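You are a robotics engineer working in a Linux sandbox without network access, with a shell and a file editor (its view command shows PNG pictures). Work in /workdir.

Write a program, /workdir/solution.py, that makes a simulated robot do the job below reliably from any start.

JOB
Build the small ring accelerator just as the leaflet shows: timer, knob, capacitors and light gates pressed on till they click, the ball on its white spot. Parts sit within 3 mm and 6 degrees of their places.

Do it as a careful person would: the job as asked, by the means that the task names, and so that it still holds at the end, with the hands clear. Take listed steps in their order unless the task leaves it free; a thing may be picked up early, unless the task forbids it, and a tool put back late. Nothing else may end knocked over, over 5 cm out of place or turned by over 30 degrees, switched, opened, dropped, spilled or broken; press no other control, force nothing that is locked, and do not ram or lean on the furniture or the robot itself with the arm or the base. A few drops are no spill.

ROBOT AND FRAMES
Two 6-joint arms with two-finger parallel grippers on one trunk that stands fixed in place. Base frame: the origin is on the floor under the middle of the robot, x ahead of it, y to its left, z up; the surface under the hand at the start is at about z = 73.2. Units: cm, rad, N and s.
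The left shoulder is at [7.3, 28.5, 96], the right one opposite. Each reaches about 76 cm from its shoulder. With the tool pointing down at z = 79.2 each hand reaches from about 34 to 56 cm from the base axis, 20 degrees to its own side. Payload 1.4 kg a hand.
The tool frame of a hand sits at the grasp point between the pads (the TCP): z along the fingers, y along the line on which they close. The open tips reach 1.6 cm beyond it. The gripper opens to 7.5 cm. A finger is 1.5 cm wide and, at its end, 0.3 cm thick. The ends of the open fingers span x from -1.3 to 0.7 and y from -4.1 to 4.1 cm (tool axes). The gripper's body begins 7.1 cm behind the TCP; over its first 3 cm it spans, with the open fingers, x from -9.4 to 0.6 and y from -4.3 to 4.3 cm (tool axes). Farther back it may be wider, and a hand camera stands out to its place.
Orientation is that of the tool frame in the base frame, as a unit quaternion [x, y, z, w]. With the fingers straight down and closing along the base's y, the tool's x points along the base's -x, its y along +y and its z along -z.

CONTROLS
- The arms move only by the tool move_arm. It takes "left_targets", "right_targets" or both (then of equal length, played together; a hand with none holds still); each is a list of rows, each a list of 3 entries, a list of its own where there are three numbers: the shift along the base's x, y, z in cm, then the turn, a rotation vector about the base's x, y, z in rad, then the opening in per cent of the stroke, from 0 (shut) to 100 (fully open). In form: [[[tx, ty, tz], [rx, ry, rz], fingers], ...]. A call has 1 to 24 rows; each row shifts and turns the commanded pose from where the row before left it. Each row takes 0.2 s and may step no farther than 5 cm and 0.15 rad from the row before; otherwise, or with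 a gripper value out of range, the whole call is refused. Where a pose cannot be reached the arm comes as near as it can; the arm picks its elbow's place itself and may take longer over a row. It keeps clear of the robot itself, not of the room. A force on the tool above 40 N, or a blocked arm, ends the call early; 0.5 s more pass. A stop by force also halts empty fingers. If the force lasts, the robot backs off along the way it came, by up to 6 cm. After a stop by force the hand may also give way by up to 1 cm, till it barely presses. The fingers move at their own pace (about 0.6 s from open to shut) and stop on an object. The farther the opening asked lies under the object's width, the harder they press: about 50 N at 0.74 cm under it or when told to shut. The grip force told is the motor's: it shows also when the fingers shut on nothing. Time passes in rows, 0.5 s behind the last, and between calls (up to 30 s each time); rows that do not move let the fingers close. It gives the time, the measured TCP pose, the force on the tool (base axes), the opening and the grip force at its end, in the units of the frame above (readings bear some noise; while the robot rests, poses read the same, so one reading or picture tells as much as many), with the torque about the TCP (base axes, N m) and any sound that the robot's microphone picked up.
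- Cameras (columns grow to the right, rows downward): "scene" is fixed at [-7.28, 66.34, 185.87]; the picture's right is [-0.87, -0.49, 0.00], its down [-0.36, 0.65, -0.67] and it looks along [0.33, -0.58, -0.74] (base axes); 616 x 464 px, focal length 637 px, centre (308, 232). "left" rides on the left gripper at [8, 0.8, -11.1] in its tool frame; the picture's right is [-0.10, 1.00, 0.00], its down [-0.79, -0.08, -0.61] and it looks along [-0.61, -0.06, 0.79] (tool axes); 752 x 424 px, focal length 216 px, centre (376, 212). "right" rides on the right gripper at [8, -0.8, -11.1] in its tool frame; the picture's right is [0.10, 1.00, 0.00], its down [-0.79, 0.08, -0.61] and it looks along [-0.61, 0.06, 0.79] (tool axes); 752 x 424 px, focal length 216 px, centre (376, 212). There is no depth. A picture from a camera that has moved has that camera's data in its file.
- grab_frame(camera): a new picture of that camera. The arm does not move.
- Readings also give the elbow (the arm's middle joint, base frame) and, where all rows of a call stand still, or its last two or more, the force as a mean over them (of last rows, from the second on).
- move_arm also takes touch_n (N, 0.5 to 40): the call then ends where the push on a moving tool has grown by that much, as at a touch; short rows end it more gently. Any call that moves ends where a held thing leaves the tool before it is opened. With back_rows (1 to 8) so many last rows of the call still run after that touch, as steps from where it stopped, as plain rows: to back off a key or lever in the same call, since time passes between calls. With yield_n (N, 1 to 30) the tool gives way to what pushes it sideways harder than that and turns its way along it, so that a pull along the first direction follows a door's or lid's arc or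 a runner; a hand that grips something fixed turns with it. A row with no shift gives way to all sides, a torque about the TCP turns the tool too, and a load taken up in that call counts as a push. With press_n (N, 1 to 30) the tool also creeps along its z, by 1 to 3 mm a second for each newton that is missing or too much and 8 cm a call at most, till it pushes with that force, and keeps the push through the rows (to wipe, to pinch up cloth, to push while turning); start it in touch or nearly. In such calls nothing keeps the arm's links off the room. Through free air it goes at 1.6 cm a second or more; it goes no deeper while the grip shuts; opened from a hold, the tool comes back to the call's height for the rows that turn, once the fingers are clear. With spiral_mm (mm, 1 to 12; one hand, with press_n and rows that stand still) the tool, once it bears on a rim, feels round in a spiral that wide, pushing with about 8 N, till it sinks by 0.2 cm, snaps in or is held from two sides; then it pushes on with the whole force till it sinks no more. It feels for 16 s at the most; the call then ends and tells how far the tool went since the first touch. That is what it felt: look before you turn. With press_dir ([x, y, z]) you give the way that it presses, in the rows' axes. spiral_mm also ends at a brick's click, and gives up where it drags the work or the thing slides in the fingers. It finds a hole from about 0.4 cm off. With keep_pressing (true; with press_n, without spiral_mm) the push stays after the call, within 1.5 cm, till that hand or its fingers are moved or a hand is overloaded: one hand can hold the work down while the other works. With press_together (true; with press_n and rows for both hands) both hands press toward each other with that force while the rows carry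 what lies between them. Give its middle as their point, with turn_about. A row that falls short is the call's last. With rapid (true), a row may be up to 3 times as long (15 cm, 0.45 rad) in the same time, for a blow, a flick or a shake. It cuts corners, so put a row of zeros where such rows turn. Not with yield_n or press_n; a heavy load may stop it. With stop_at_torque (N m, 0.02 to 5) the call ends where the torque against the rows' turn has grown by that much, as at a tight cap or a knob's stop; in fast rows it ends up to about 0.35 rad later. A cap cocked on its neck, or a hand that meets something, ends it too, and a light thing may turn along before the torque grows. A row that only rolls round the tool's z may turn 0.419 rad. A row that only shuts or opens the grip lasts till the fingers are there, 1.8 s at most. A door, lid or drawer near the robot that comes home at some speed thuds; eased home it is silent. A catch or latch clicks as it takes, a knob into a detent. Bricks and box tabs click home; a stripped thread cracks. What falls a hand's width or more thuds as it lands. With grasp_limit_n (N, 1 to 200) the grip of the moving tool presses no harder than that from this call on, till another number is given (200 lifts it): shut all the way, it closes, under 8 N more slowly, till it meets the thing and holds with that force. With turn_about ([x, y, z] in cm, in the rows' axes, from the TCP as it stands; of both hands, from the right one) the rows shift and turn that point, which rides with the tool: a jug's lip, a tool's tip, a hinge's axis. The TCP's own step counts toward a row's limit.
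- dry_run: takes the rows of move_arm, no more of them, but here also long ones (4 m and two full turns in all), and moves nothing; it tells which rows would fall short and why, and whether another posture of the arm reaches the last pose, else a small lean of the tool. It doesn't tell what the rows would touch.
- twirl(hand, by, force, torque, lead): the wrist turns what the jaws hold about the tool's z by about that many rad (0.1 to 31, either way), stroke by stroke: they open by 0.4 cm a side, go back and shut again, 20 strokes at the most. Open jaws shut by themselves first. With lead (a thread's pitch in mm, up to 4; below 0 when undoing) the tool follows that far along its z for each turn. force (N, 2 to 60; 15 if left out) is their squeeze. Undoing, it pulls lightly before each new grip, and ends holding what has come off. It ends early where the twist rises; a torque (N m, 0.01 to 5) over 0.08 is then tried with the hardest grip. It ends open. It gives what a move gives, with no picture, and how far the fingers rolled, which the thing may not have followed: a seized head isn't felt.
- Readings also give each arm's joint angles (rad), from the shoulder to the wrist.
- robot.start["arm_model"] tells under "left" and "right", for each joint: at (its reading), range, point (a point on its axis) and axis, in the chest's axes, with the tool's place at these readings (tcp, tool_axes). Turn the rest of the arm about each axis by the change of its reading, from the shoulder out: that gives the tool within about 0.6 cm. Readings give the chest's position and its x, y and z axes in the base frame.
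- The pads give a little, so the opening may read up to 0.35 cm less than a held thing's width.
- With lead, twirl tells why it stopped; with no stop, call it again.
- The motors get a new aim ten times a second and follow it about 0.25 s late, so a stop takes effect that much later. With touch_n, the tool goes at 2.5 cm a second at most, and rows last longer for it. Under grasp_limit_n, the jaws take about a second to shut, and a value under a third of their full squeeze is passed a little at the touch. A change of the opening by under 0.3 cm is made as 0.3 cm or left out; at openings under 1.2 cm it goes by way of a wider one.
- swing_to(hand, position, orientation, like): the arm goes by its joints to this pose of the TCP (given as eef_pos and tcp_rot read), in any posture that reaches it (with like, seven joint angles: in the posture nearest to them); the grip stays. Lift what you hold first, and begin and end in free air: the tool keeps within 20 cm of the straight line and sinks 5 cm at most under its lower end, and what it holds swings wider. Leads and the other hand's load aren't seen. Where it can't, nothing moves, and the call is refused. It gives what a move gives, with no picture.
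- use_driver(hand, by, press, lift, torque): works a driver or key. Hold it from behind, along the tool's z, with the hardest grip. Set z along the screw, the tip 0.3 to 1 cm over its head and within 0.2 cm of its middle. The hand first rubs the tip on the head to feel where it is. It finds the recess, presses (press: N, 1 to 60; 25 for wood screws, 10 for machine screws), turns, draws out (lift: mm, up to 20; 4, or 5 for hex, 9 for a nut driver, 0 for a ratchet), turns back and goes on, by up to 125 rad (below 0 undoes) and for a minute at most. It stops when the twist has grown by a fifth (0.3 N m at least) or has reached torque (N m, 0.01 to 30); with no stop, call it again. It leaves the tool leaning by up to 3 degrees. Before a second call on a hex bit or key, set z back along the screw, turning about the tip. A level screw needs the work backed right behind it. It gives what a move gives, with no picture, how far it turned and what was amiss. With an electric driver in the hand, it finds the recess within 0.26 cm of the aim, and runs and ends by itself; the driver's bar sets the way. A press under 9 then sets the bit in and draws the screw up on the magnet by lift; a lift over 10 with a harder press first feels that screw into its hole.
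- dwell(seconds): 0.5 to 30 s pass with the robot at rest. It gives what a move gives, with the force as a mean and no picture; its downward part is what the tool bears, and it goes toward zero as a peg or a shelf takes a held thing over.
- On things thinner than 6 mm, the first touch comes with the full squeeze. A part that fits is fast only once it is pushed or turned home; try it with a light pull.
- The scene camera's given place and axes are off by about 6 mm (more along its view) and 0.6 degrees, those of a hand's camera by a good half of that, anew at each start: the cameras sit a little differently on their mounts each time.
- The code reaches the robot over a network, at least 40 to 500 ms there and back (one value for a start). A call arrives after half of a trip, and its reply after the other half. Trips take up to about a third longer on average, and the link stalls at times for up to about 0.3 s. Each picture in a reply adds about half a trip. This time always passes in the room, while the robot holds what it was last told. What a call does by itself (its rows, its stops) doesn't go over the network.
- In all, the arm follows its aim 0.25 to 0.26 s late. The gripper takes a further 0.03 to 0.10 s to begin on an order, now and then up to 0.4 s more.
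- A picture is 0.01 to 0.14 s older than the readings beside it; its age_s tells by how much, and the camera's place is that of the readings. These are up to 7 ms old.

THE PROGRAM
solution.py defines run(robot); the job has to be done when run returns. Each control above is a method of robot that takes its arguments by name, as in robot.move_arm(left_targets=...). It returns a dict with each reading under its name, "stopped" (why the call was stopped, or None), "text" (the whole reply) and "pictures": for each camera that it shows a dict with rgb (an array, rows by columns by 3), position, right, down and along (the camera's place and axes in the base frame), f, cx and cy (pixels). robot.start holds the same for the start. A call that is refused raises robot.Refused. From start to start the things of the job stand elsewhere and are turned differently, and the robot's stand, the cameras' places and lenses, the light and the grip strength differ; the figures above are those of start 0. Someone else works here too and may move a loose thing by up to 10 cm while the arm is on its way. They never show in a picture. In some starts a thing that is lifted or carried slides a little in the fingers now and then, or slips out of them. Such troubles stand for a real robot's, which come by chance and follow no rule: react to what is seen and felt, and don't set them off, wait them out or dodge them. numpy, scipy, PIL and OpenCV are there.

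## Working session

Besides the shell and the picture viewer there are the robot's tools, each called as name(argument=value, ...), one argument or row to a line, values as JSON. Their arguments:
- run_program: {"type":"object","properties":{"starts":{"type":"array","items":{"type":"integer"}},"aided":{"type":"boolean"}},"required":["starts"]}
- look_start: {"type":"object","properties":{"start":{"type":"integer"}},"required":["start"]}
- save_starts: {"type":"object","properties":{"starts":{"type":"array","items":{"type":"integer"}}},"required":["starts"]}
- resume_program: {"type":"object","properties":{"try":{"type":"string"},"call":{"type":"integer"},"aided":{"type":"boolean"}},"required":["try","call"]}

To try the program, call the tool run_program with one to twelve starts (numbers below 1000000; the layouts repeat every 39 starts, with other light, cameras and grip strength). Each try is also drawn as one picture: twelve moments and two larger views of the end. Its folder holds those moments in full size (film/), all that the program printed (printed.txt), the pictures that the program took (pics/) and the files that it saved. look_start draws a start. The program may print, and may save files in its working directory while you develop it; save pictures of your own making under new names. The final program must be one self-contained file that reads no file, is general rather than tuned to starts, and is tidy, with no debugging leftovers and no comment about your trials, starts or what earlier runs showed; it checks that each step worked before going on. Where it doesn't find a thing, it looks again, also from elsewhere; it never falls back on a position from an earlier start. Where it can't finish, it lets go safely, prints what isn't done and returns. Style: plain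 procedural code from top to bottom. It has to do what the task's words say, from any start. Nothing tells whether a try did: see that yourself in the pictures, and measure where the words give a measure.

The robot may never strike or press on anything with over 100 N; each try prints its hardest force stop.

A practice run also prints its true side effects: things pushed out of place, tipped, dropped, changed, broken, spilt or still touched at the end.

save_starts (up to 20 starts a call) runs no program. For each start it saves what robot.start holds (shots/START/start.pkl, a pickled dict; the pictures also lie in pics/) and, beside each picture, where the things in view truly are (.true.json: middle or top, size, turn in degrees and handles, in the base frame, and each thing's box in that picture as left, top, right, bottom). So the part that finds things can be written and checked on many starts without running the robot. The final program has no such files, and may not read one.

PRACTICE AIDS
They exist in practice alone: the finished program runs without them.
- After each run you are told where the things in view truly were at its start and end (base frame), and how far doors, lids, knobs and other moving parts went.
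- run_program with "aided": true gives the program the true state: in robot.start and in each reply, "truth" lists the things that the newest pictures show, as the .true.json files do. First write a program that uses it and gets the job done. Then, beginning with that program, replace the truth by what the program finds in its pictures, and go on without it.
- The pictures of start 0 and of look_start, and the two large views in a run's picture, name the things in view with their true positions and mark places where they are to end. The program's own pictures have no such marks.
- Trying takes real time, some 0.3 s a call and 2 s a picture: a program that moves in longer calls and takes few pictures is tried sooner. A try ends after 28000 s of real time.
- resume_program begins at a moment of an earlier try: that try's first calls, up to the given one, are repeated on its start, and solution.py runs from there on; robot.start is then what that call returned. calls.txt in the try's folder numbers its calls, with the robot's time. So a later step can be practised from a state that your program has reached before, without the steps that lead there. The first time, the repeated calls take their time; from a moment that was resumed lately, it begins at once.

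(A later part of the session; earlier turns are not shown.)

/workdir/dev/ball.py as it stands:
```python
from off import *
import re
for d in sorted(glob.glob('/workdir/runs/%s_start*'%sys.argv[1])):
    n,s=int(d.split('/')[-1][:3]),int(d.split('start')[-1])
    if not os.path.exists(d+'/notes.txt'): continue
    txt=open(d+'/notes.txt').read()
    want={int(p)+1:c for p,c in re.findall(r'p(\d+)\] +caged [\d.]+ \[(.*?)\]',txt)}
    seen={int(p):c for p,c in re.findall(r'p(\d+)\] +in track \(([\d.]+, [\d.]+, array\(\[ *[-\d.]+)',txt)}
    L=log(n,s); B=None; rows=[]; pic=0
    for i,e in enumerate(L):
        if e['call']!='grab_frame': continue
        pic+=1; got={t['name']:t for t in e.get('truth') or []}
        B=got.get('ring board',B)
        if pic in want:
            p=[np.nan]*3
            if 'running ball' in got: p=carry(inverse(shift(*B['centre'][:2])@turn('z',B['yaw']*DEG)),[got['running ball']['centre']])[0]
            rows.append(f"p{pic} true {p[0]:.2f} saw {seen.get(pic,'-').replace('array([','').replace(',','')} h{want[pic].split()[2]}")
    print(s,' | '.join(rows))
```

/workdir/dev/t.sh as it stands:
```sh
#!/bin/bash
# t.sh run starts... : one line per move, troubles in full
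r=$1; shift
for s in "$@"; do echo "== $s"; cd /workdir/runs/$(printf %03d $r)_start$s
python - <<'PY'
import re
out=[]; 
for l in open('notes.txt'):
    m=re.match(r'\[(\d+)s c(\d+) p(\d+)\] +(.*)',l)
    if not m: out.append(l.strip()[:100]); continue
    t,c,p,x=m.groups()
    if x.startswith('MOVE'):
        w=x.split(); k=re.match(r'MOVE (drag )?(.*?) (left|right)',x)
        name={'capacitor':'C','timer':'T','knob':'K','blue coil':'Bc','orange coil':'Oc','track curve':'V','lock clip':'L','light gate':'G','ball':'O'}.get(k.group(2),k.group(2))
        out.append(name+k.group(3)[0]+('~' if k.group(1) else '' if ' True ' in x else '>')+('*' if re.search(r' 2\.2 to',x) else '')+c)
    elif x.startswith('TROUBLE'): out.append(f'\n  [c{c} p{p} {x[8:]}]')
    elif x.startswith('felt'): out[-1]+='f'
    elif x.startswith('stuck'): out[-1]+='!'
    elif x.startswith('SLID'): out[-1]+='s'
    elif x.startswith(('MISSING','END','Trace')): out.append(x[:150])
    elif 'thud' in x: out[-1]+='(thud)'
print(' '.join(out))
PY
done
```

```bash
cd /workdir; cp solution.py dev/sol_run18.py; dev/t.sh 18 81 82 86 87 89 90 91 92 94 95 96 97; cd dev; python ball.py 018
```

```text
== 81
Cr>51 Cr72f Cr>101 Cr121sf Tr150 Kr182 Bcr214 
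  [c223 p48 the arm has not arrived: stopped in row 6 (right hand): the held thing left the tool; the commanded pose is now the measured one] Bcr227 Ocr255 Vr283 Vl316 Vr349 Vl>383 Vr405 Lr443 Ll470f Lr509 Ll542f Lr573 Ll>604 Lr627 Gr>658 Gr683 Gr>707 Gl>733 Gr755f Or792s MISSING [] END cpu 84.58 MB 337
== 82
Cr>50 Cr>70s Cr90f Cr>120 Cr>141s Cr161f Tr189 Kr218 Bcr249 Ocr282 Vl309 
  [c312 p62 the grasp does not suit the part as it lies] Vl314 Vr341 Vr373 Vr408 Ll439 Ll470 Ll>504 Lr524 Ll>557 Lr582 Ll>609 Lr630 Ll>662 Lr685 Gr>714 Gr737f Gr>772 
  [c775 p132 the grasp does not suit the part as it lies] Gr>*777 Gr798 Or826 MISSING [] END cpu 95.55 MB 338
== 86
Cr>51 
  [c70 p26 something lies under the part] Cr>86 
  [c93 p29 the part is not between the fingers] Cl>98s Cl125f Cr>158 
  [c161 p37 the grasp does not suit the part as it lies] Cr>165s Cr186f Tr217 Kr244 Bcr>279 
  [c287 p54 the fingers have met something] Bcr>292 Bcr319 Ocr353 Vl386 Vl*417 Vl>450 Vr470 Vl>508 Vr531 Ll562 Ll597 Ll>630 
  [c636 p104 the fingers have met something] Ll641 Ll669 Ll>697 Lr717 Ll>744 Lr765 Gr>792 Gr>814s Gr834 Gr>860 
  [c862 p141 the grasp does not suit the part as it lies] Gr>864 
  [c869 p142 the fingers have met something] Gr>871 Gr>894 Gr915 Or942 MISSING [] END cpu 113.35 MB 338
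== 87
Cr>49 Cr71f Cr>96 Cr>117 Cr138fs! Tr203 Kr236 Bcr274 Ocr*307f Vl343 Vl>377 Vr397 Vr431 Vl>464 Vr485 Ll516 Ll542 Ll574 Ll>602 Lr623 Ll>650 Lr672 Ll>698 Lr719 Gr>747 Gl>772 Gr793 Gr>825 Gl>848 Gr868f Or909s MISSING [] END cpu 90.42 MB 342
== 89
Cr>73 Cr>94 Cr116f Cr>145s Cr165sf!f Tr214 Kr244 Bcr273 Ocr301s Vr331 Vr359 Vr390 Vr421 Lr451f Lr482 Lr511 Ll543 Ll>576 Lr597 Ll>628 
  [c630 p117 the arm has not arrived: None] Ll>635 Lr658 Gr>690 Gr713f Gr>*741 
  [c759 p135 something lies under the part] 
  [c770 p136 in recovery something lies under the part] 
  [c770 p136 in recovery a pose lies out of reach] Gr775f!f!!f Or862 MISSING [] END cpu 93.83 MB 338
== 90
Cr>69 Cr92f Cr>118s Cr>139 Cr162f Tr192 Kr223 
  [c229 p52 the fingers have met something] Kr232f Bcr>274 Bcr296 Ocr>329 Ocr351 Vr383 Vr414 Vr449 Vl>480 Vr505 Lr539 Lr564 Lr596 Lr630 Lr660 Lr687 Gr>723 Gr>745 Gr771 Gr>805 Gl>826 Gr851 Or883 MISSING [] END cpu 102.23 MB 338
== 91
Cr>50 
  [c56 p24 the fingers have met something] Cr>61 Cr>85s Cr106f Cr>135 
  [c142 p35 the fingers have met something] Cr>147 
  [c153 p36 the fingers have met something] Cr>158 
  [c164 p37 the fingers have met something] Cr>169 
  [c178 p38 the fingers have met something] Cr>183 
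  [c188 p39 the grasp does not suit the part as it lies] Tr190 Kr219 Bcr249 Ocr285 Vl315f! Vr372 Vl405 Vr437 Ll465f Ll497 Ll>526 Lr546 Ll>577 Lr601 Ll>636 Lr657 Ll>684 Lr706 Gr>734 Gl>755 Gr777s Gr>809 Gr831 Or860 MISSING ['capacitor'] END cpu 108.62 MB 343
== 92
Cr>51 Cr73f Cr>104 Cr>127 Cr147f Tr177 
  [c179 p42 the grasp does not suit the part as it lies] Tr>181 Tr205 Kr233 Bcr263 Ocr295 Vr329 
  [c337 p65 the arm has not arrived: stopped in row 8 (right hand): the held thing left the tool; the commanded pose is now the measured one] Vr341 Vr371 Vl>404 
  [c415 p78 the arm has not arrived: stopped in row 4 (left hand): the held thing left the tool; the commanded pose is now the measured one] Vr419 Vl>456 Vr477f! Ll>529 Lr550 Ll>578 Lr601 Ll633f! Lr690 Ll>720 Lr742 Ll>770 Lr792 Gr>818 Gl>843 Gr866 Gr>895 Gl>919 Gr941 Or971 
  [c973 p159 the part is not where it was] Or979 
  [c981 p162 the part is not where it was] Or987 
  [c989 p165 the part is not where it was] Or995 
  [c997 p168 the part is not where it was] Or1003 
  [c1005 p171 the part is not where it was] Or1011 
  [c1013 p174 the part is not where it was] MISSING ['ball'] END cpu 107.26 MB 334
== 94
Cr>49 
  [c51 p24 the part is not where it was] Cr>55 Cr>82s Cl105f Cr>140 
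  [c142 p37 the part is not where it was] Cr>148 
  [c150 p40 the part is not where it was] Cr>156 
  [c163 p44 the part is not between the fingers] Cr>168 Cr>191 Cl214 Tr248 Kr288sf!f!!! 
  [c435 p67 the part does not go onto its place]s Kl451 
  [c455 p69 the part is not where it was] Kl461sf!f!f Bcr583 Ocr>617 Ocr637 Vl673 Vl709f Vl740 Vl>772 Vr796 Ll826 Ll852 Ll884 Ll915 Ll947 Ll>978 
  [c984 p140 the fingers have met something] Ll>986 
  [c991 p142 the way down is stopped: stopped in row 1 (left hand): the force on the tool changed by as much as was asked; the commanded pose now lies on the row's line, as far along as the tool got] Ll>996 
  [c999 p142 the arm has not arrived: None] Ll>1001 
  [c1003 p143 the grasp does not suit the part as it lies] Ll>1005 
  [c1015 p145 the fingers have not shut on the part] Ll*1020 
  [c1023 p146 the grasp does not suit the part as it lies] Gr>1025 Gr>1048 Gl1068 Gr>1110 Gr>1131s Gr1152f Or1186 MISSING ['lock clip'] END cpu 116.56 MB 319
== 95
Cr>54 Cr76f Cr>109 Cr133f Tr159 Kr186 Bcr214 Ocr243 
  [c245 p53 the grasp does not suit the part as it lies] Ocr247 Vl274 Vl311 Vr347 Vl>378 Vr404 Ll>437 
  [c448 p82 the fingers have met something] Ll453f! Ll502 Ll>531 Lr553 Ll>581 Lr602 Ll>628 Lr651 Ll>682 
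  [c691 p119 the fingers have met something] Ll>696 
  [c698 p120 the grasp does not suit the part as it lies] Ll>*703s Lr732 Gr>760 Gl>782 Gr805f Gr>835 Gr857 Or885 MISSING [] END cpu 93.83 MB 338
== 96
Cr>63 Cr>85 
  [c94 p32 the fingers have met something] Cr99s!f! Cr>185 
  [c187 p41 the part is not where it was] Cr>193 Cr214f Tr242 Kr>275 Kr298f Bcr332 Ocr365 Vl398 Vr435 Vr471 Vr503 Lr536f Ll564 Lr594 Ll>625 Lr648 Ll680 Ll>717 Lr737 Gr>771 Gl>792 Gr815f Gr>847 Gr868f Or898 MISSING [] END cpu 101.16 MB 338
== 97
Cr>51 Cr>73 Cr95f Cr>123 Cr>145 Cr167f Tr>194 Tr219 Kr>244 Kr265 Bcr290 Ocr317 Vr345 Vr376s Vl408 Vl>441 Vr463 Lr493 Lr525 Lr552 Lr578 Ll>604 
  [c613 p111 the fingers have met something] Lr618 Ll>647 Lr671 Gr>701 Gl>721 Gr743 Gr~771 Gr~797 Gr~815 Gr~842 Gr~868 Gr~895 Gr~909 Gr~933 Gr~959 Gr>*983 Gr>1007 Gr1028 Or1055 MISSING [] END cpu 129.96 MB 334
81 p137 true 3.46 saw 0.55 0.72  3.77 h-7.31
82 p144 true 3.58 saw 0.56 0.78  3.6 h-6.03
86 p157 true 3.65 saw 0.57 0.9  3.67 h-3.82
87 p150 true 3.68 saw 0.63 0.92  3.65 h-6.08
89 p152 true 3.60 saw 0.55 0.92  3.66 h-1.16
90 p150 true 3.55 saw 0.62 0.94  3.63 h-5.81
91 p143 true 3.60 saw 0.61 0.86  3.64 h-3.69
92 
94 p171 true 3.60 saw 0.63 0.92  3.59 h-2.42
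95 p150 true 3.44 saw 0.62 0.87  3.57 h-0.87
96 p149 true 3.56 saw 0.49 0.49  3.95 h-5.84
97 p173 true 3.64 saw 0.6 0.91  3.7 h-5.67
```

```bash
cd /workdir; ls; wc -c src/*; cat mk.sh; cat dev/t_a.py; cat dev/hooks.py
```

```text
__pycache__
dev
mk.sh
pics
runs
shots
solution.py
src
start0
v
  7497 src/1_core.py
 16938 src/2_shapes.py
 15951 src/3_fit.py
 21236 src/4_find.py
 17888 src/5_move.py
 12153 src/6_plan.py
 24366 src/7_act.py
  1208 src/8_run.py
117237 total
#!/bin/bash
# mk.sh [extra files]: development build
cd /workdir; cat src/*.py "$@" dev/hooks.py > solution.py; python -m py_compile solution.py && wc -l solution.py


def run(robot):
    CAP.time, CAP.troubles = 3600, 6
    set_up(robot)
    prepare()
    save_world()
    for kind in STEPS:
        needs = {"knob": [TIMER], "light gate": [BLUE_COIL, ORANGE_COIL], "ball": [ORANGE_COIL]}.get(kind.name, [])
        if time.time() - T0 < CAP.time and not any(loose(k) for k in needs): build(kind)
    finish()
    note("MISSING", [part.kind.name for part in world.parts if part.kind.places and part.place is None])


# ---- development hooks
import pickle, os, time, sys, traceback
np.set_printoptions(precision=2, suppress=True, linewidth=200)
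LOG = []
T0 = time.time()
SHOW = Record(n=0, on=True, pic=0, call=0)
def note(*a):
    with open('notes.txt', 'a') as f: print(f"[{time.time()-T0:.0f}s c{SHOW.call} p{SHOW.pic}]", *[round(float(v), 2) if isinstance(v, (float, np.floating)) else v for v in a], file=f if SHOW.on else sys.stdout)
def overlay(view, items, screens=(), z=None, size=520):
    rgb = (view.light.clip(0, 1) ** (1 / 2.2) * 255).astype(np.uint8)
    uvs = [visible_edges(view, s, T, screens).pixels for s, T in items]
    a = np.concatenate(uvs + [np.zeros((0, 2))])
    if not len(a): a = np.array([[0, 0], view.size])
    crop = np.r_[np.maximum(a.min(0) - 22, 0), np.minimum(a.max(0) + 22, view.size)].astype(int)
    z = z or min(6, size / max(crop[2:] - crop[:2]) if max(crop[2:] - crop[:2]) < 300 else 1.6)
    im = cv2.resize(rgb[crop[1]:crop[3], crop[0]:crop[2]], None, fx=z, fy=z, interpolation=cv2.INTER_CUBIC)
    for uv, col in zip(uvs, [(0, 255, 255), (255, 0, 255), (255, 255, 0)] * 9):
        for u, v in (uv - crop[:2] + .5) * z - .5: cv2.circle(im, (int(round(u * 16)), int(round(v * 16))), 12, col, -1, cv2.LINE_AA, 4)
    return im[::-1, ::-1].copy()
def show(tag, view, shape, fit, screens=()):
    if not SHOW.on or fit is None: return
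    os.makedirs('show', exist_ok=True); SHOW.n += 1
    im = overlay(view, [(shape, fit.pose)], screens)
    cv2.putText(im, f"p{SHOW.pic} {tag} {fit.score:.2f}", (4, 16), 0, .5, (255, 255, 255), 1)
    cv2.imwrite(f'show/{SHOW.pic:03d}_{SHOW.n:04d}_{tag}.jpg', im[:, :, ::-1])
class Logged:
    def __init__(s, r):
        s.r = r; s.start = r.start; s.Refused = r.Refused; s.keep('start', {}, r.start)
    def keep(s, name, kw, r):
        d = {k: r[k] for k in r.keys() if k != 'pictures'}; d['call'] = name; d['args'] = kw
        if r.get('pictures'):
            d['pictures'] = {c: {k: (cv2.imencode('.png', np.asarray(p[k]))[1] if k == 'rgb' else p[k]) for k in p.keys()} for c, p in r['pictures'].items()}
        if hasattr(world, 'state'): d['state'] = world.state.copy()
        if name == 'grab_frame': d['world'] = world_dict()
        with open('log.pkl', 'ab') as f: pickle.dump(d, f)
        if 'truth' in d: SHOW.truth = d['truth']
    def __getattr__(s, name):
        def call(**kw):
            SHOW.call += 1; SHOW.pic += name == 'grab_frame'
            r = getattr(s.r, name)(**kw); s.keep(name, kw, r)
            odd = [l for l in r['text'].split('\n') if l and not l.startswith(('left_', 'right_', 'chest', 'time', 'stops so far', 'right joints', 'left joints', 'head pan')) and 'as much as was asked' not in l]
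            if odd and name != 'grab_frame': note('TEXT', odd)
            return r
        return call
_run = run
def run(robot):
    try: _run(Logged(robot))
    except Exception as e: note(traceback.format_exc()); print('CRASH', repr(e))
    import resource; note('END', 'cpu', time.process_time(), 'MB', resource.getrusage(resource.RUSAGE_SELF).ru_maxrss // 1024)
def world_dict():
    d = {k: v for k, v in world.__dict__.items() if k not in ('robot', 'reply', 'built', 'fixed', 'parts', 'arms')}
    def place(p): return None if p.place is None else [q is p.place for q in p.kind.places].index(True)
    d['parts'] = [{**p.__dict__, 'kind': p.kind.name, 'place': place(p), 'blame': 0} for p in world.parts]
    d['arms'] = [{**a.__dict__, 'load': None if a.load is None else [p is a.load for p in world.parts].index(True)} for a in world.arms]
    d['SHOW'] = (SHOW.call, SHOW.pic)
    return d
def save_world():
    """a checkpoint to resume from"""
    os.makedirs('cp', exist_ok=True)
    pickle.dump(world_dict(), open(f'cp/{SHOW.call:04d}.pkl', 'wb')); note('CHECKPOINT', SHOW.call)
try: START = int(os.getcwd().split('_start')[-1])
except ValueError: START = 0
CAP = Record(time=1e9, troubles=3)
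def checkpoint(kind):
    save_world()
    return time.time() - T0 > CAP.time or sum(p.failures for p in world.parts if p.kind is kind) >= CAP.troubles
def set_up_resume(robot, path):
    load_world(robot, path)
    read_arms(robot.start)
    for arm in world.arms: arm.aim = stated_tool(arm, arm.q)
def load_world(robot, path):
    d = pickle.load(open(path, 'rb')) if isinstance(path, str) else dict(path); SHOW.call, SHOW.pic = d.pop('SHOW')
    world.__dict__.update(d); world.robot = robot
    world.parts = [Record(**p) for p in d['parts']]
    for p in world.parts:
        p.kind = [k for k in BY_SIZE if k.name == p.kind][0]
        if p.place is not None: p.place = p.kind.places[p.place]
    world.arms = [Record(**a) for a in d['arms']]
    for a in world.arms:
        if a.load is not None: a.load = world.parts[a.load]
    world.fixed = fixed_relief()
    world.built = joined([(BARE_BOARD, shift())] + [(p.kind.shape, p.place) for p in world.parts if p.place is not None])
```

```bash
cd /workdir; cat src/1_core* src/2_shapes*
```

```text
"""Builds the small ring accelerator from its kit.

The hand cameras find the board and the parts by their colours and edges. Pictures of the
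board also calibrate each arm. A planner picks grasps, with stops on the mat where a part
has to be turned over or handed to the other arm. Lengths are in cm, angles in rad.
"""
import itertools
from contextlib import suppress
from functools import partial
from types import SimpleNamespace as Record

import cv2
import numpy as np
from scipy.spatial import ConvexHull
from scipy.spatial.transform import Rotation

PI = np.pi
DEG = PI / 180
MAT_TOP = 73.2
MAT_THICKNESS = 0.2
BOARD_TOP = MAT_TOP + 1.0
STROKE = 7.5

world = Record()


class Trouble(Exception):
    """A step has not worked and has to be taken up afresh."""


# ---------------------------------------------------------------- poses (4 x 4 matrices)

def shift(x=0.0, y=0.0, z=0.0):
    x, y, z = np.broadcast_arrays(x, y, z)
    T = np.tile(np.eye(4), x.shape + (1, 1))
    T[..., 0, 3], T[..., 1, 3], T[..., 2, 3] = x, y, z
    return T


def turn(axis, angle):
    i, j = {"x": (1, 2), "y": (2, 0), "z": (0, 1)}[axis]
    T = np.tile(np.eye(4), np.shape(angle) + (1, 1))
    T[..., i, i] = T[..., j, j] = np.cos(angle)
    T[..., j, i] = np.sin(angle)
    T[..., i, j] = -np.sin(angle)
    return T


def pose(position, axes):
    T = np.eye(4)
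    u, _, v = np.linalg.svd(np.asarray(axes, float))
    T[:3, :3], T[:3, 3] = u @ v, position
    return T


def inverse(T):
    return np.linalg.inv(T)


def carry(T, points):
    """The points, moved by one pose or by each of several."""
    return np.asarray(points, float) @ np.swapaxes(T[..., :3, :3], -1, -2) + T[..., None, :3, 3]


def nudge(step):
    """The pose of a shift and a rotation vector."""
    T = shift(*step[:3])
    T[:3, :3] = cv2.Rodrigues(np.array(step[3:], float))[0]
    return T


def gap(A, B):
    """The shift and rotation vector that lead from A to B, in the axes of A."""
    T = inverse(A) @ B
    return np.r_[T[:3, 3], Rotation.from_matrix(T[:3, :3]).as_rotvec()]


def stride(A, B):
    """The shift and rotation vector that lead from A to B, in the outer axes."""
    return (gap(A, B).reshape(2, 3) @ A[:3, :3].T).ravel()


def moved(T, step):
    """The pose after a shift and a turn about its own origin, in the outer axes."""
    return shift(*(T[:3, 3] + step[:3])) @ nudge(np.r_[0, 0, 0, step[3:]]) @ shift(*-T[:3, 3]) @ T


def adjoint(T):
    """Takes a small step from the inner axes of T to the outer ones."""
    R = T[:3, :3]
    return np.block([[R, np.cross(T[:3, 3], R.T).T], [np.zeros((3, 3)), R]])


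def spread(length, angle):
    """The covariance of a small step; each argument is one deviation or three."""
    return np.diag(np.r_[np.broadcast_to(length, 3), np.broadcast_to(angle, 3)] ** 2)


def restated(covariance, T):
    return adjoint(T) @ covariance @ adjoint(T).T


def norm(v):
    return np.linalg.norm(v, axis=-1)


def unit(v):
    return v / np.maximum(norm(v), 1e-9)[..., None]


# ---------------------------------------------------------------- the arms' kinematics

JOINT_RANGE = np.array([[-2.57, 3.0], [-1.52, 2.04], [0.05, 3.04], [-1.525, 1.525], [0.045, 3.09], [-2.05, 2.05]])
# With its elbow any straighter than this, the arm shakes.
LEAST_ELBOW = 0.5
UPPER_ARM, FOREARM, WRIST_LINK, WRIST_TO_TCP = 26.4, (-6.0, 0, 24.5), 7.4, (4.4, 0, 16.63)
# An arm's errors: six joint offsets, its base's pose, its camera's pose, and the sag of three joints.
ERROR_SPREAD = np.r_[np.array([0.8, 0.8, 0.8, 2.8, 2, 2.5]) * DEG, 1.1, 0.5, 0.6, np.array([0.25, 0.7, 0.05]) * DEG,
                     [0.4] * 3, [0.4 * DEG] * 3, np.array([0.3, 0.8, 1.5]) * DEG]
USUAL_SAG = np.array([0.45, 0.6, 2.0]) * DEG


def link_frames(arm, q):
    """The frames of elbow, wrist pitch, wrist yaw and tool on the arm's own base."""
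    q = np.moveaxis(q, -1, 0)
    elbow = turn("z", arm.side * q[0]) @ shift(x=2) @ turn("y", q[1]) @ shift(z=UPPER_ARM)
    pitch = elbow @ turn("y", q[2]) @ shift(*FOREARM)
    yaw = pitch @ turn("y", q[3]) @ shift(z=WRIST_LINK)
    tool = yaw @ turn("x", arm.side * (q[4] - PI / 2)) @ turn("z", arm.side * q[5]) @ shift(*WRIST_TO_TCP)
    return elbow, pitch, yaw, tool


def solve_joints(arm, T, least_bend=0.0):
    """The joint angles for tool poses on the arm's own base; beyond its reach, the arm points toward them."""
    R = T[..., :3, :3]
    x, y, z = np.moveaxis(T[..., :3, 3] - R @ WRIST_TO_TCP, -1, 0)
    heading = np.arctan2(y, x)
    c, s = np.cos(heading), np.sin(heading)
    pitch = np.arctan2(c * R[..., 0, 2] + s * R[..., 1, 2], R[..., 2, 2]) % (2 * PI)
    across = [c * R[..., 1, k] - s * R[..., 0, k] for k in range(3)]
    out = np.hypot(x, y) - 2 - WRIST_LINK * np.sin(pitch)
    up = z - WRIST_LINK * np.cos(pitch)
    fore = norm(FOREARM)
    cosine = (out ** 2 + up ** 2 - UPPER_ARM ** 2 - fore ** 2) / (2 * UPPER_ARM * fore)
    bend = np.arccos(np.clip(cosine, -1, np.cos(least_bend)))
    shoulder = np.arctan2(out, up) - np.arctan2(fore * np.sin(bend), UPPER_ARM + fore * np.cos(bend))
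    elbow = bend - np.arctan2(FOREARM[0], FOREARM[2])
    return np.stack([arm.side * heading, shoulder, elbow, pitch - shoulder - elbow,
                     PI / 2 - arm.side * np.arcsin(np.clip(across[2], -1, 1)),
                     arm.side * np.arctan2(across[0], across[1])], -1)


def calibration(arm, state=None):
    """The arm's true base, its true camera mount and all its errors."""
    errors = (world.state if state is None else state)[arm.slot]
    return arm.base @ nudge(errors[6:12]), arm.mount @ nudge(errors[12:18]), errors


def joint_errors(errors, q):
    """How far the joints truly stand from their readings: offsets, and sag under the arm's weight."""
    leans = np.sin(np.cumsum(q[..., 1:4], -1) - [0, 0.24, 0]) * [0.87, 0.55, 0.19]
    result = np.zeros(np.shape(q)) + errors[:6]
    result[..., 1:4] += np.cumsum(leans[..., ::-1], -1)[..., ::-1] * (USUAL_SAG + errors[18:])
    return result


def true_frames(arm, q, state=None):
    base, _, errors = calibration(arm, state)
    return [base @ frame for frame in link_frames(arm, q + joint_errors(errors, q))]


def tool_at(arm, q, state=None):
    """Where the tool truly is at these joint readings."""
    return true_frames(arm, q, state)[3]


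def camera_at(arm, q, state=None):
    return tool_at(arm, q, state) @ calibration(arm, state)[1]


def joints_for(arm, T, least_bend=0.0):
    """The joint readings at which the tool truly has these poses."""
    base, _, errors = calibration(arm)
    q = solve_joints(arm, inverse(base) @ T, least_bend)
    return q - joint_errors(errors, q - joint_errors(errors, q))


def nearest_joints(arm, T):
    """The joint readings for these poses, or for the nearest ones that the arm can take."""
    return joints_for(arm, T, 0.24).clip(*JOINT_RANGE.T)


def slack(q):
    """How far the joints stay from their limits; below zero where they cannot be had."""
    return np.minimum(np.minimum(q - JOINT_RANGE[:, 0], JOINT_RANGE[:, 1] - q).min(-1), q[..., 2] - LEAST_ELBOW)


# The landmarks lie level; the filter's state holds their x, y and yaw behind the errors of both arms.
BOARD = Record(slot=np.arange(42, 45), top=BOARD_TOP)
MAT = Record(slot=np.arange(45, 48), top=MAT_TOP)


def landmark_pose(landmark, state=None):
    x, y, yaw = (world.state if state is None else state)[landmark.slot]
    return shift(x, y, landmark.top) @ turn("z", yaw)


def board_pose():
    return landmark_pose(BOARD)


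# ---------------------------------------------------------------- shapes
# A shape is a set of edge samples, for fitting it to pictures, and of convex solids, for
# hidden edges, silhouettes and clearances. Patches are solids of another colour.

def sketch(step=0.2):
    return Record(samples=[], solids=[], patches=[], step=step)


def add_edge(s, a, b, weight=1.0, drawn=0, radius=0.0):
    """A straight edge, a drawn line or, with a radius, one flank of a cylinder."""
    a, b = np.array(a, float), np.array(b, float)
    n = max(1, round(norm(b - a) / s.step))
    for t in (np.arange(n) + 0.5) / n:
        s.samples.append(np.r_[a + (b - a) * t, unit(b - a), radius, drawn, weight])


def add_path(s, points, weight=1.0, closed=True):
    for a, b in zip(points, points[1:] + points[:1] if closed else points[1:]):
        add_edge(s, a, b, weight)


def add_arc(s, T, radius, start=0.0, end=2 * PI, weight=1.0, drawn=0):
    n = max(8, int((end - start) * radius / s.step))
    for at in T @ turn("z", start + (end - start) * (np.arange(n) + 0.5) / n) @ shift(x=radius):
        s.samples.append(np.r_[at[:3, 3], at[:3, 1], 0, drawn, weight])


def rectangle(x0, x1, y0, y1, z):
    return [(x0, y0, z), (x1, y0, z), (x1, y1, z), (x0, y1, z)]


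def block(x0, x1, y0, y1, z0, z1):
    return np.array(rectangle(x0, x1, y0, y1, z0) + rectangle(x0, x1, y0, y1, z1), float)


def cylinder(T, radius, height):
    ring = (turn("z", np.arange(12) * PI / 6) @ shift(x=radius))[:, :3, 3]
    return carry(T, np.r_[ring, ring + [0, 0, height]])


def add_box(s, *limits, foot=1.0, solid=True):
    corners = block(*limits)
    add_path(s, list(corners[:4]), foot)
    add_path(s, list(corners[4:]))
    for a, b in zip(corners[:4], corners[4:]):
        add_edge(s, a, b)
    if solid:
        s.solids.append(corners)


def add_drum(s, T, radius, height, top=1.0, foot=1.0, own_colour=True):
    add_arc(s, T, radius, weight=foot)
    add_arc(s, T @ shift(z=height), radius, weight=top)
    for side in (-1, 1):
        add_edge(s, *carry(T, [(0, 0, 0), (0, 0, height)]), radius=side * radius)
    s.solids.append(cylinder(T, radius, height))
    if not own_colour:
        s.patches.append((s.solids[-1], None))


def add_eyelet(s, x, y, radius, height):
    add_drum(s, shift(x, y), radius, height, foot=0.5)
    for z in (0, height):
        add_arc(s, shift(x, y, z), 0.325)


def finished(s):
    rows = np.array([row for row in s.samples if row[8] > 0]).reshape(-1, 9)
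    planes = [np.unique(ConvexHull(solid).equations.round(5), axis=0) for solid in s.solids]
    return Record(points=rows[:, :3], tangents=rows[:, 3:6], traits=rows[:, 6:] * [1, 1, s.step],
                  solids=s.solids, planes=planes, patches=s.patches)


def joined(members):
    """One shape from several, each with its pose."""
    return Record(points=np.concatenate([carry(T, s.points) for s, T in members]),
                  tangents=np.concatenate([s.tangents @ T[:3, :3].T for s, T in members]),
                  traits=np.concatenate([s.traits for s, _ in members]),
                  solids=[carry(T, solid) for s, T in members for solid in s.solids],
                  planes=[planes @ inverse(T) for s, T in members for planes in s.planes], patches=[])


BOARD_HALF, MAT_HALF = (17.6, 12.8), (19.41, 49.92)
PINS = [(a * x, b * y) for x, y in ((3.8, 10.7), (6.2, 10.7), (15.7, 1.2)) for a in (-1, 1) for b in (-1, 1)]
PIN_HEIGHT, SOCKET_HEIGHT, TRACK_HEIGHT, EYELET_HEIGHT, TIMER_HEIGHT, SHAFT_X = 1.9, 0.6, 2.57, 0.57, 2.35, 1.94


def board_shape(outline_only=False):
    s = sketch(0.3)
    x, y = BOARD_HALF
    add_box(s, -x, x, -y, y, MAT_TOP - BOARD_TOP, 0, foot=0)
    if outline_only:
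        return finished(s)
    for side in (-1, 1):
        for radius in (6.32, 9.72):
            add_edge(s, (-5, side * radius, 0), (5, side * radius, 0), drawn=1)
            add_arc(s, shift(x=5 * side) @ turn("z", -side * PI / 2), radius, 0, PI, drawn=1)
        add_path(s, rectangle(-2.18, 2.18, side * 10.83, side * 12.2, 0))
    for pin in PINS:
        add_drum(s, shift(*pin), 0.3, PIN_HEIGHT - 0.3, top=0, foot=0)
        s.solids[-1] = cylinder(shift(*pin), 0.3, PIN_HEIGHT)
    for x, half in ((0, 3.56), (-7.6, 1.46), (7.6, 1.46)):
        x0, x1, y = x - half, x + half, 2.36
        add_box(s, x0, x1, -y, y, 0, SOCKET_HEIGHT, solid=False)
        add_box(s, x0 + 0.3, x1 - 0.3, 0.3 - y, y - 0.3, 0, SOCKET_HEIGHT, solid=False)
        for wall in ((x0, x0 + 0.3, -y, y), (x1 - 0.3, x1, -y, y), (x0, x1, -y, 0.3 - y), (x0, x1, y - 0.3, y)):
            s.solids.append(block(*wall, 0, SOCKET_HEIGHT))
    return finished(s)


def mat_shape():
    s = sketch(1.0)
    x, y = MAT_HALF
    add_path(s, rectangle(-x, x, -y, y, 0))
    return finished(s)


PROFILE = [(-1.6, 0), (-1.6, TRACK_HEIGHT), (-0.78, TRACK_HEIGHT), (-0.44, 1.92),
           (0.44, 1.92), (0.78, TRACK_HEIGHT), (1.6, TRACK_HEIGHT), (1.6, 0)]
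PROFILE_WEIGHTS = (0.5, 1, 1, 0.5, 0.5, 1, 1, 0.5)


def track_solids(a, b):
    """The two walls and the floor of the track between two of its cross-sections."""
    return [np.array([end[i] for end in (a, b) for i in piece]) for piece in ((0, 1, 2, 3), (4, 5, 6, 7), (0, 3, 4, 7))]


def coil_shape():
    s = sketch()
    axis = shift(z=2.6) @ turn("y", PI / 2)
    for side in (-1, 1):
        inner, outer = ([(side * x, y, z) for y, z in PROFILE] for x in (1.8, 4.95))
        add_path(s, outer)
        for a, b, weight in zip(inner, outer, PROFILE_WEIGHTS):
            add_edge(s, a, b, weight)
        s.solids += track_solids(inner, outer) + [block(side * 3.8 - 0.55, side * 3.8 + 0.55, -2.3, -1.6, 0, EYELET_HEIGHT)]
        add_drum(s, axis @ shift(z=side * 1.5), 2.3, side * 0.3)
        add_eyelet(s, side * 3.8, -2.7, 0.88, EYELET_HEIGHT)
        add_drum(s, shift(-3.5, side * 1.21, TRACK_HEIGHT), 0.17, 0.55, top=0, foot=0, own_colour=False)
    add_drum(s, axis @ shift(z=-1.5), 2.0, 3.0, top=0, foot=0, own_colour=False)
    return finished(s)


def curve_shape():
    """A quarter circle of track, with its origin in its own middle."""
    s = sketch()
    angles = np.linspace(0.0075, PI / 2 - 0.0075, 13)
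    for (y, z), weight in zip(PROFILE, PROFILE_WEIGHTS):
        add_arc(s, shift(z=z), 8 + y, angles[0], angles[-1], weight)
    sections = [list(carry(T, [(8 + y, 0, z) for y, z in PROFILE])) for T in turn("z", angles)]
    for a, b in zip(sections, sections[1:]):
        s.solids += track_solids(a, b)
    for end, order in ((0, [0, 1, 2]), (-1, [1, 0, 2])):
        add_path(s, sections[end])
        add_eyelet(s, *np.array([10.7, 1.2])[order[:2]], 0.88, EYELET_HEIGHT)
        s.solids.append(block(9.4, 10.3, 0.65, 1.75, 0, EYELET_HEIGHT)[:, order])
    return joined([(finished(s), inverse(CURVE_MIDDLE))])


CURVE_MIDDLE = turn("z", PI / 4) @ shift(x=8)


def clip_shape():
    s = sketch(0.15)
    add_box(s, -0.6, 0.6, -0.72, 0.72, 0, 3.28, foot=0.5)
    for side in (-1, 1):
        add_eyelet(s, side * 1.2, 0, 0.82, 0.72)
    return finished(s)


def gate_shape():
    s = sketch(0.15)
    add_box(s, -0.65, 0.65, -1.7, 1.7, 1.36, 2.78)
    add_arc(s, shift(z=2.81), 0.28, weight=0.5)
    s.patches.append((cylinder(shift(z=2.8), 0.4, 0), None))
    for side in (-1, 1):
        add_box(s, -0.62, 0.62, side * 0.82, side * 1.69, 0.91, 1.36)
        add_drum(s, shift(y=side * 1.21), 0.41, 0.91, top=0)
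    return finished(s)


def capacitor_shape():
    s = sketch()
    add_box(s, -1.1, 1.1, -2, 2, 0, 3.4)
    s.patches += [(np.array(rectangle(-0.7, 0.7, -1.6, 1.6, 3.4)), None)]
    return finished(s)


def timer_shape():
    s = sketch()
    add_box(s, -3.2, 3.2, -2, 2, 0, TIMER_HEIGHT, foot=0.7)
    display = rectangle(-2.8, 0.6, -0.4, 1.2, TIMER_HEIGHT)
    add_path(s, display)
    s.patches += [(np.array(rectangle(-2.8, 0.6, -1.7, -0.6, TIMER_HEIGHT)), None), (np.array(display), (0, 0, 1))]
    add_drum(s, shift(SHAFT_X, 0, TIMER_HEIGHT), 0.6, 0.23, foot=0, own_colour=False)
    add_drum(s, shift(SHAFT_X, 0, TIMER_HEIGHT + 0.23), 0.27, 1.2, top=0, foot=0, own_colour=False)
    return finished(s)


def knob_shape():
    s = sketch(0.12)
    add_drum(s, shift(), 0.97, 1.7, foot=0.7)
    s.patches.append((cylinder(shift(), 0.3, 0), (0, 0, -1)))
    return finished(s)


BALL_RADIUS = 0.7


def ball_shape():
    """The bright part of the mirror ball. Each sample stands for the outline in one direction."""
    s = sketch(0.12)
    directions = [(turn("z", 2.4 * k) @ turn("y", np.arccos(1 - (k + 0.5) / 30)))[:3, 2] for k in range(60)]
    s.samples = [np.r_[0, 0, 0.22, d, 0.52, 2, 0.6] for d in directions]
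    s.solids.append(0.54 * np.array(directions) + [0, 0, 0.22])
    return finished(s)


def disc_shape():
    s = sketch()
    add_drum(s, shift(), 2.1, 0.7, foot=0.5)
    return finished(s)


FINGER_TIP = 1.55
FINGER_SECTIONS = np.array([(FINGER_TIP, -0.73, 0.3), (-1.1, -2.55, 0.76), (-4.9, -5.2, 2.35), (-6.2, -9.4, 2.55)])


def finger_shape(side):
    """One finger in the tool's frame with the gripper shut; sections are z, far x and thickness."""
    s = sketch(0.15)
    flank = [(0.6, side * y, z) for z, _, y in FINGER_SECTIONS]
    add_path(s, flank, closed=False)
    add_path(s, [(0.6, side * 0.33, -5.35), (0.6, -side * 0.06, FINGER_TIP), flank[0]], closed=False)
    add_path(s, [(0.6, -side * 0.06, FINGER_TIP), (-0.73, 0, FINGER_TIP), (-4.71, 0, -4.3)], closed=False)
    sections = [rectangle(x, 0.6, side * 0.02, side * y, z) for z, x, y in FINGER_SECTIONS]
    for section in sections[1:]:
        section[1] = (0.6, side * 0.3, section[1][2])
    s.solids = [np.array(a + b) for a, b in zip(sections, sections[1:])]
    return finished(s)


def palm_shape():
    s = sketch()
    s.solids = [block(-9.4, 0.6, -4.7, 4.7, -10.1, -6.0), cylinder(shift(-4.4, 0, -22), 3.4, 12)]
    return finished(s)


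FINGERS = {side: finger_shape(side) for side in (-1, 1)}
PALM = palm_shape()
BARE_BOARD = board_shape()
MAT_EDGE = mat_shape()


def gripper_shape(opening):
    return joined([(PALM, shift())] + [(FINGERS[side], shift(y=side * opening / 2)) for side in (-1, 1)])


# ---------------------------------------------------------------- the kit

def rest_pose(shape, middle, down):
    """How a shape comes to lie when it is laid with this direction down, its middle over the origin."""
    corners = np.concatenate(shape.solids)
    planes = ConvexHull(corners).equations
    down = unit(np.array(down, float))
    for _ in range(9):
        down = planes[(-(planes @ np.r_[middle, 1]) / np.maximum(planes[:, :3] @ down, 1e-9)).argmin(), :3]
    level = np.eye(3)[abs(down).argmin()]
    T = pose((0, 0, 0), [np.cross(np.cross(down, level), down), np.cross(level, down), -down]) @ shift(*-np.array(middle))
    return shift(z=-carry(T, corners)[:, 2].min()) @ T


def pinches(axis, width, spots, cost=0.0, step=10):
    """Grasps across an axis at some spots, from all round it: tool pose, width and cost."""
    across = {"x": turn("z", PI / 2), "y": shift(), "z": turn("x", PI / 2)}[axis]
    return [(shift(*spot) @ across @ turn("x", flip) @ turn("y", angle) @ shift(x, 0, depth - FINGER_TIP), width, cost + extra)
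            for spot in spots for flip in (0, PI) for angle in np.arange(0, 360, step) * DEG
            for x, depth, extra in ((0.25, 0.9, 0), (0.15, 0.5, 0.3), (-0.15, 0.4, 0.6))]


def make_kind(name, colour, shape, middle, grasps, places, turns=1, downs=((0, 0, -1),), rims=(0.0,), clicks=False, drop=0.0, berth=0.0):
    """A kind of part.

    It looks the same after so many turns about z. Off its mark, it comes to rest on a rim, so high above its place.
    It may be let go up to drop above its place, and is kept a berth along its x while it passes its neighbours.
    """
    others = [down for down in np.r_[np.eye(3), -np.eye(3)[2 * (turns > 1):]] if tuple(down) not in downs]
    tools, widths, costs = (np.array(column) for column in zip(*grasps)) if grasps else ([], [], [])
    return Record(name=name, colour=colour, shape=shape, middle=np.array(middle, float), places=places,
                  tools=tools, widths=widths, costs=costs, twins=turn("z", np.arange(turns) * 2 * PI / turns),
                  rests=np.array([rest_pose(shape, middle, down) for down in [*downs, *others]]), usual_rests=len(downs),
                  radius=norm(np.concatenate(shape.solids) - middle).max(), rims=np.array(rims), engage=max(rims),
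                  clicks=clicks, drop=drop, berth=berth)


def coil_kind(colour, yaw):
    grasps = (pinches("y", 4.6, [(0, 0, 2.9)]) + pinches("y", 3.2, [(-3.1, 0, 1.8), (3.1, 0, 1.8)], 1.5)
              + pinches("z", 4.6, [(0, 0, 2.6)], 1))
    return make_kind(colour + " coil", colour, coil_shape(), (0, -0.1, 2.0), grasps, [turn("z", yaw) @ shift(y=-8)], rims=[PIN_HEIGHT])


def curve_kind():
    """The pads have to bear evenly on the inner wall, or they would turn the curve."""
    pad = np.linspace([(0.6, 0, FINGER_TIP), (-0.73, 0, FINGER_TIP)], [(0.6, 0, -2.5), (-3.5, 0, -2.5)], 40).reshape(-1, 3)
    grasps = []
    for tool, width, cost in pinches("x", 3.2, [(0, 0, 1.5)]):
        _, along, height = carry(tool, pad).T
        along = along[height < TRACK_HEIGHT - 0.1]
        tool = shift(y=-(along.min() + along.max()) / 2) @ tool
        grasps += [(shift(x=-8) @ turn("z", angle * DEG) @ shift(x=8) @ tool, width, cost + extra)
                   for angle, extra in ((0, 0), (-15, 0.7), (15, 0.7), (-30, 1.8), (30, 1.8))]
    places = [shift(x) @ turn("z", k * PI / 2) @ CURVE_MIDDLE for k, x in enumerate((5, -5, -5, 5))]
    return make_kind("track curve", "grey", curve_shape(), (-0.7, 0, 1.2), grasps + pinches("z", TRACK_HEIGHT, [(0, 0, 1.3)], 1),
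                     places, rims=[TRACK_HEIGHT, PIN_HEIGHT], berth=0.15)


HALF_LAP = np.concatenate([shift(np.arange(-5, 5, 0.2), -8), shift(x=5) @ turn("z", np.arange(0, PI, 0.025)) @ shift(y=-8)])
TRACK_LINE = shift(z=1.92 + BALL_RADIUS) @ np.concatenate([HALF_LAP, turn("z", PI) @ HALF_LAP])


def ball_kind():
    """Its place is tilted, so that the fingers lean away from the coil. The last two grasps take it from the track."""
    kind = make_kind("ball", "pale", ball_shape(), (0, 0, 0), [], [shift(3.65, -8, 1.92 + BALL_RADIUS) @ turn("y", 4 * DEG)], 24, drop=0.6)
    kind.tools = np.array([turn("y", PI) @ shift(x, 0, depth - FINGER_TIP) for x, depth in ((0.05, 0.28), (-0.25, 0.25), (0.05, -0.35), (-0.4, -0.35))])
    kind.widths, kind.costs = np.full(4, 2 * BALL_RADIUS), np.array([0, 1.5, 30, 36])
    kind.twins = np.concatenate([kind.twins @ turn("y", pitch * DEG) for pitch in range(-50, 31, 10)])
    kind.rests = shift(z=[BALL_RADIUS])
    return kind


SIDEWAYS = ((1, 0, 0), (0, 0, -1))
TIMER = make_kind("timer", "purple", timer_shape(), (0, 0, 1.2),
                  pinches("y", 4, [(0, 0, 1.6)]) + pinches("y", 4, [(-1.5, 0, 1.6), (1.5, 0, 1.6)], 1)
                  + pinches("x", 6.4, [(0, 0, 1.6)], 1) + pinches("z", TIMER_HEIGHT, [(-0.5, 0, 1.2)], 1),
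                  [shift()], rims=[SOCKET_HEIGHT], clicks=True)
CAPACITOR = make_kind("capacitor", "red", capacitor_shape(), (0, 0, 1.7),
                      pinches("y", 4, [(0, 0, 1.8)]) + pinches("y", 4, [(x, 0, z) for x in (-0.5, 0.5) for z in (1.8, 2.6)], 0.3, step=5)
                      + pinches("x", 2.2, [(0, 0, 2.2)]) + pinches("z", 3.4, [(0, 0, 1.7)], 0.3),
                      [shift(x=-7.6), shift(x=7.6)], 2, SIDEWAYS, [SOCKET_HEIGHT], True)
KNOB = make_kind("knob", "pale", knob_shape(), (0, 0, 0.85), pinches("y", 1.94, [(0, 0, 1.1)]) + pinches("z", 1.7, [(0, 0, 0.85)], 1),
                 [shift(SHAFT_X, 0, TIMER_HEIGHT + 0.23)], 24, rims=[1.15], clicks=True)
ORANGE_COIL, BLUE_COIL, CURVE, BALL = coil_kind("orange", 0), coil_kind("blue", PI), curve_kind(), ball_kind()
CLIP = make_kind("lock clip", "yellow", clip_shape(), (0, 0, 1.2),
                 pinches("x", 1.2, [(0, 0, 2.4)]) + pinches("y", 1.44, [(0, 0, 2.4)]) + pinches("x", 1.2, [(0, 0, 2.8)], 0.3)
                 + pinches("y", 1.44, [(0, 0, 2.85)], 0.3) + pinches("z", 3.28, [(0, 0, 1.64)], 1),
                 [shift(x, y, EYELET_HEIGHT) @ turn("z", 0 if y else PI / 2)
                  for x, y in ((-5, -10.7), (5, -10.7), (-5, 10.7), (5, 10.7), (-15.7, 0), (15.7, 0))],
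                 2, rims=[PIN_HEIGHT - EYELET_HEIGHT])
GATE = make_kind("light gate", "dark", gate_shape(), (0, 0, 1.75),
                 pinches("y", 3.4, [(0, 0, 2.05)]) + pinches("y", 3.4, [(x, 0, 2.15) for x in (-0.45, -0.2, 0.2, 0.45)], 0.4, step=5)
                 + pinches("y", 3.4, [(0, 0, 1.3), (0, 0, 2.5)], 3)
                 + pinches("x", 1.3, [(0, 0, 2.2)]) + pinches("z", 2.78, [(x, y, 1.39) for x in (-0.3, 0.3) for y in (-1.21, 1.21)], 2),
                 [shift(-3.5, -8, TRACK_HEIGHT), shift(3.5, 8, TRACK_HEIGHT)], 2, SIDEWAYS, [0.65], True)
DISC = make_kind("green disc", "lime", disc_shape(), (0, 0, 0.3), [], [], 24)
STEPS = [CAPACITOR, TIMER, KNOB, BLUE_COIL, ORANGE_COIL, CURVE, CLIP, GATE, BALL]
```

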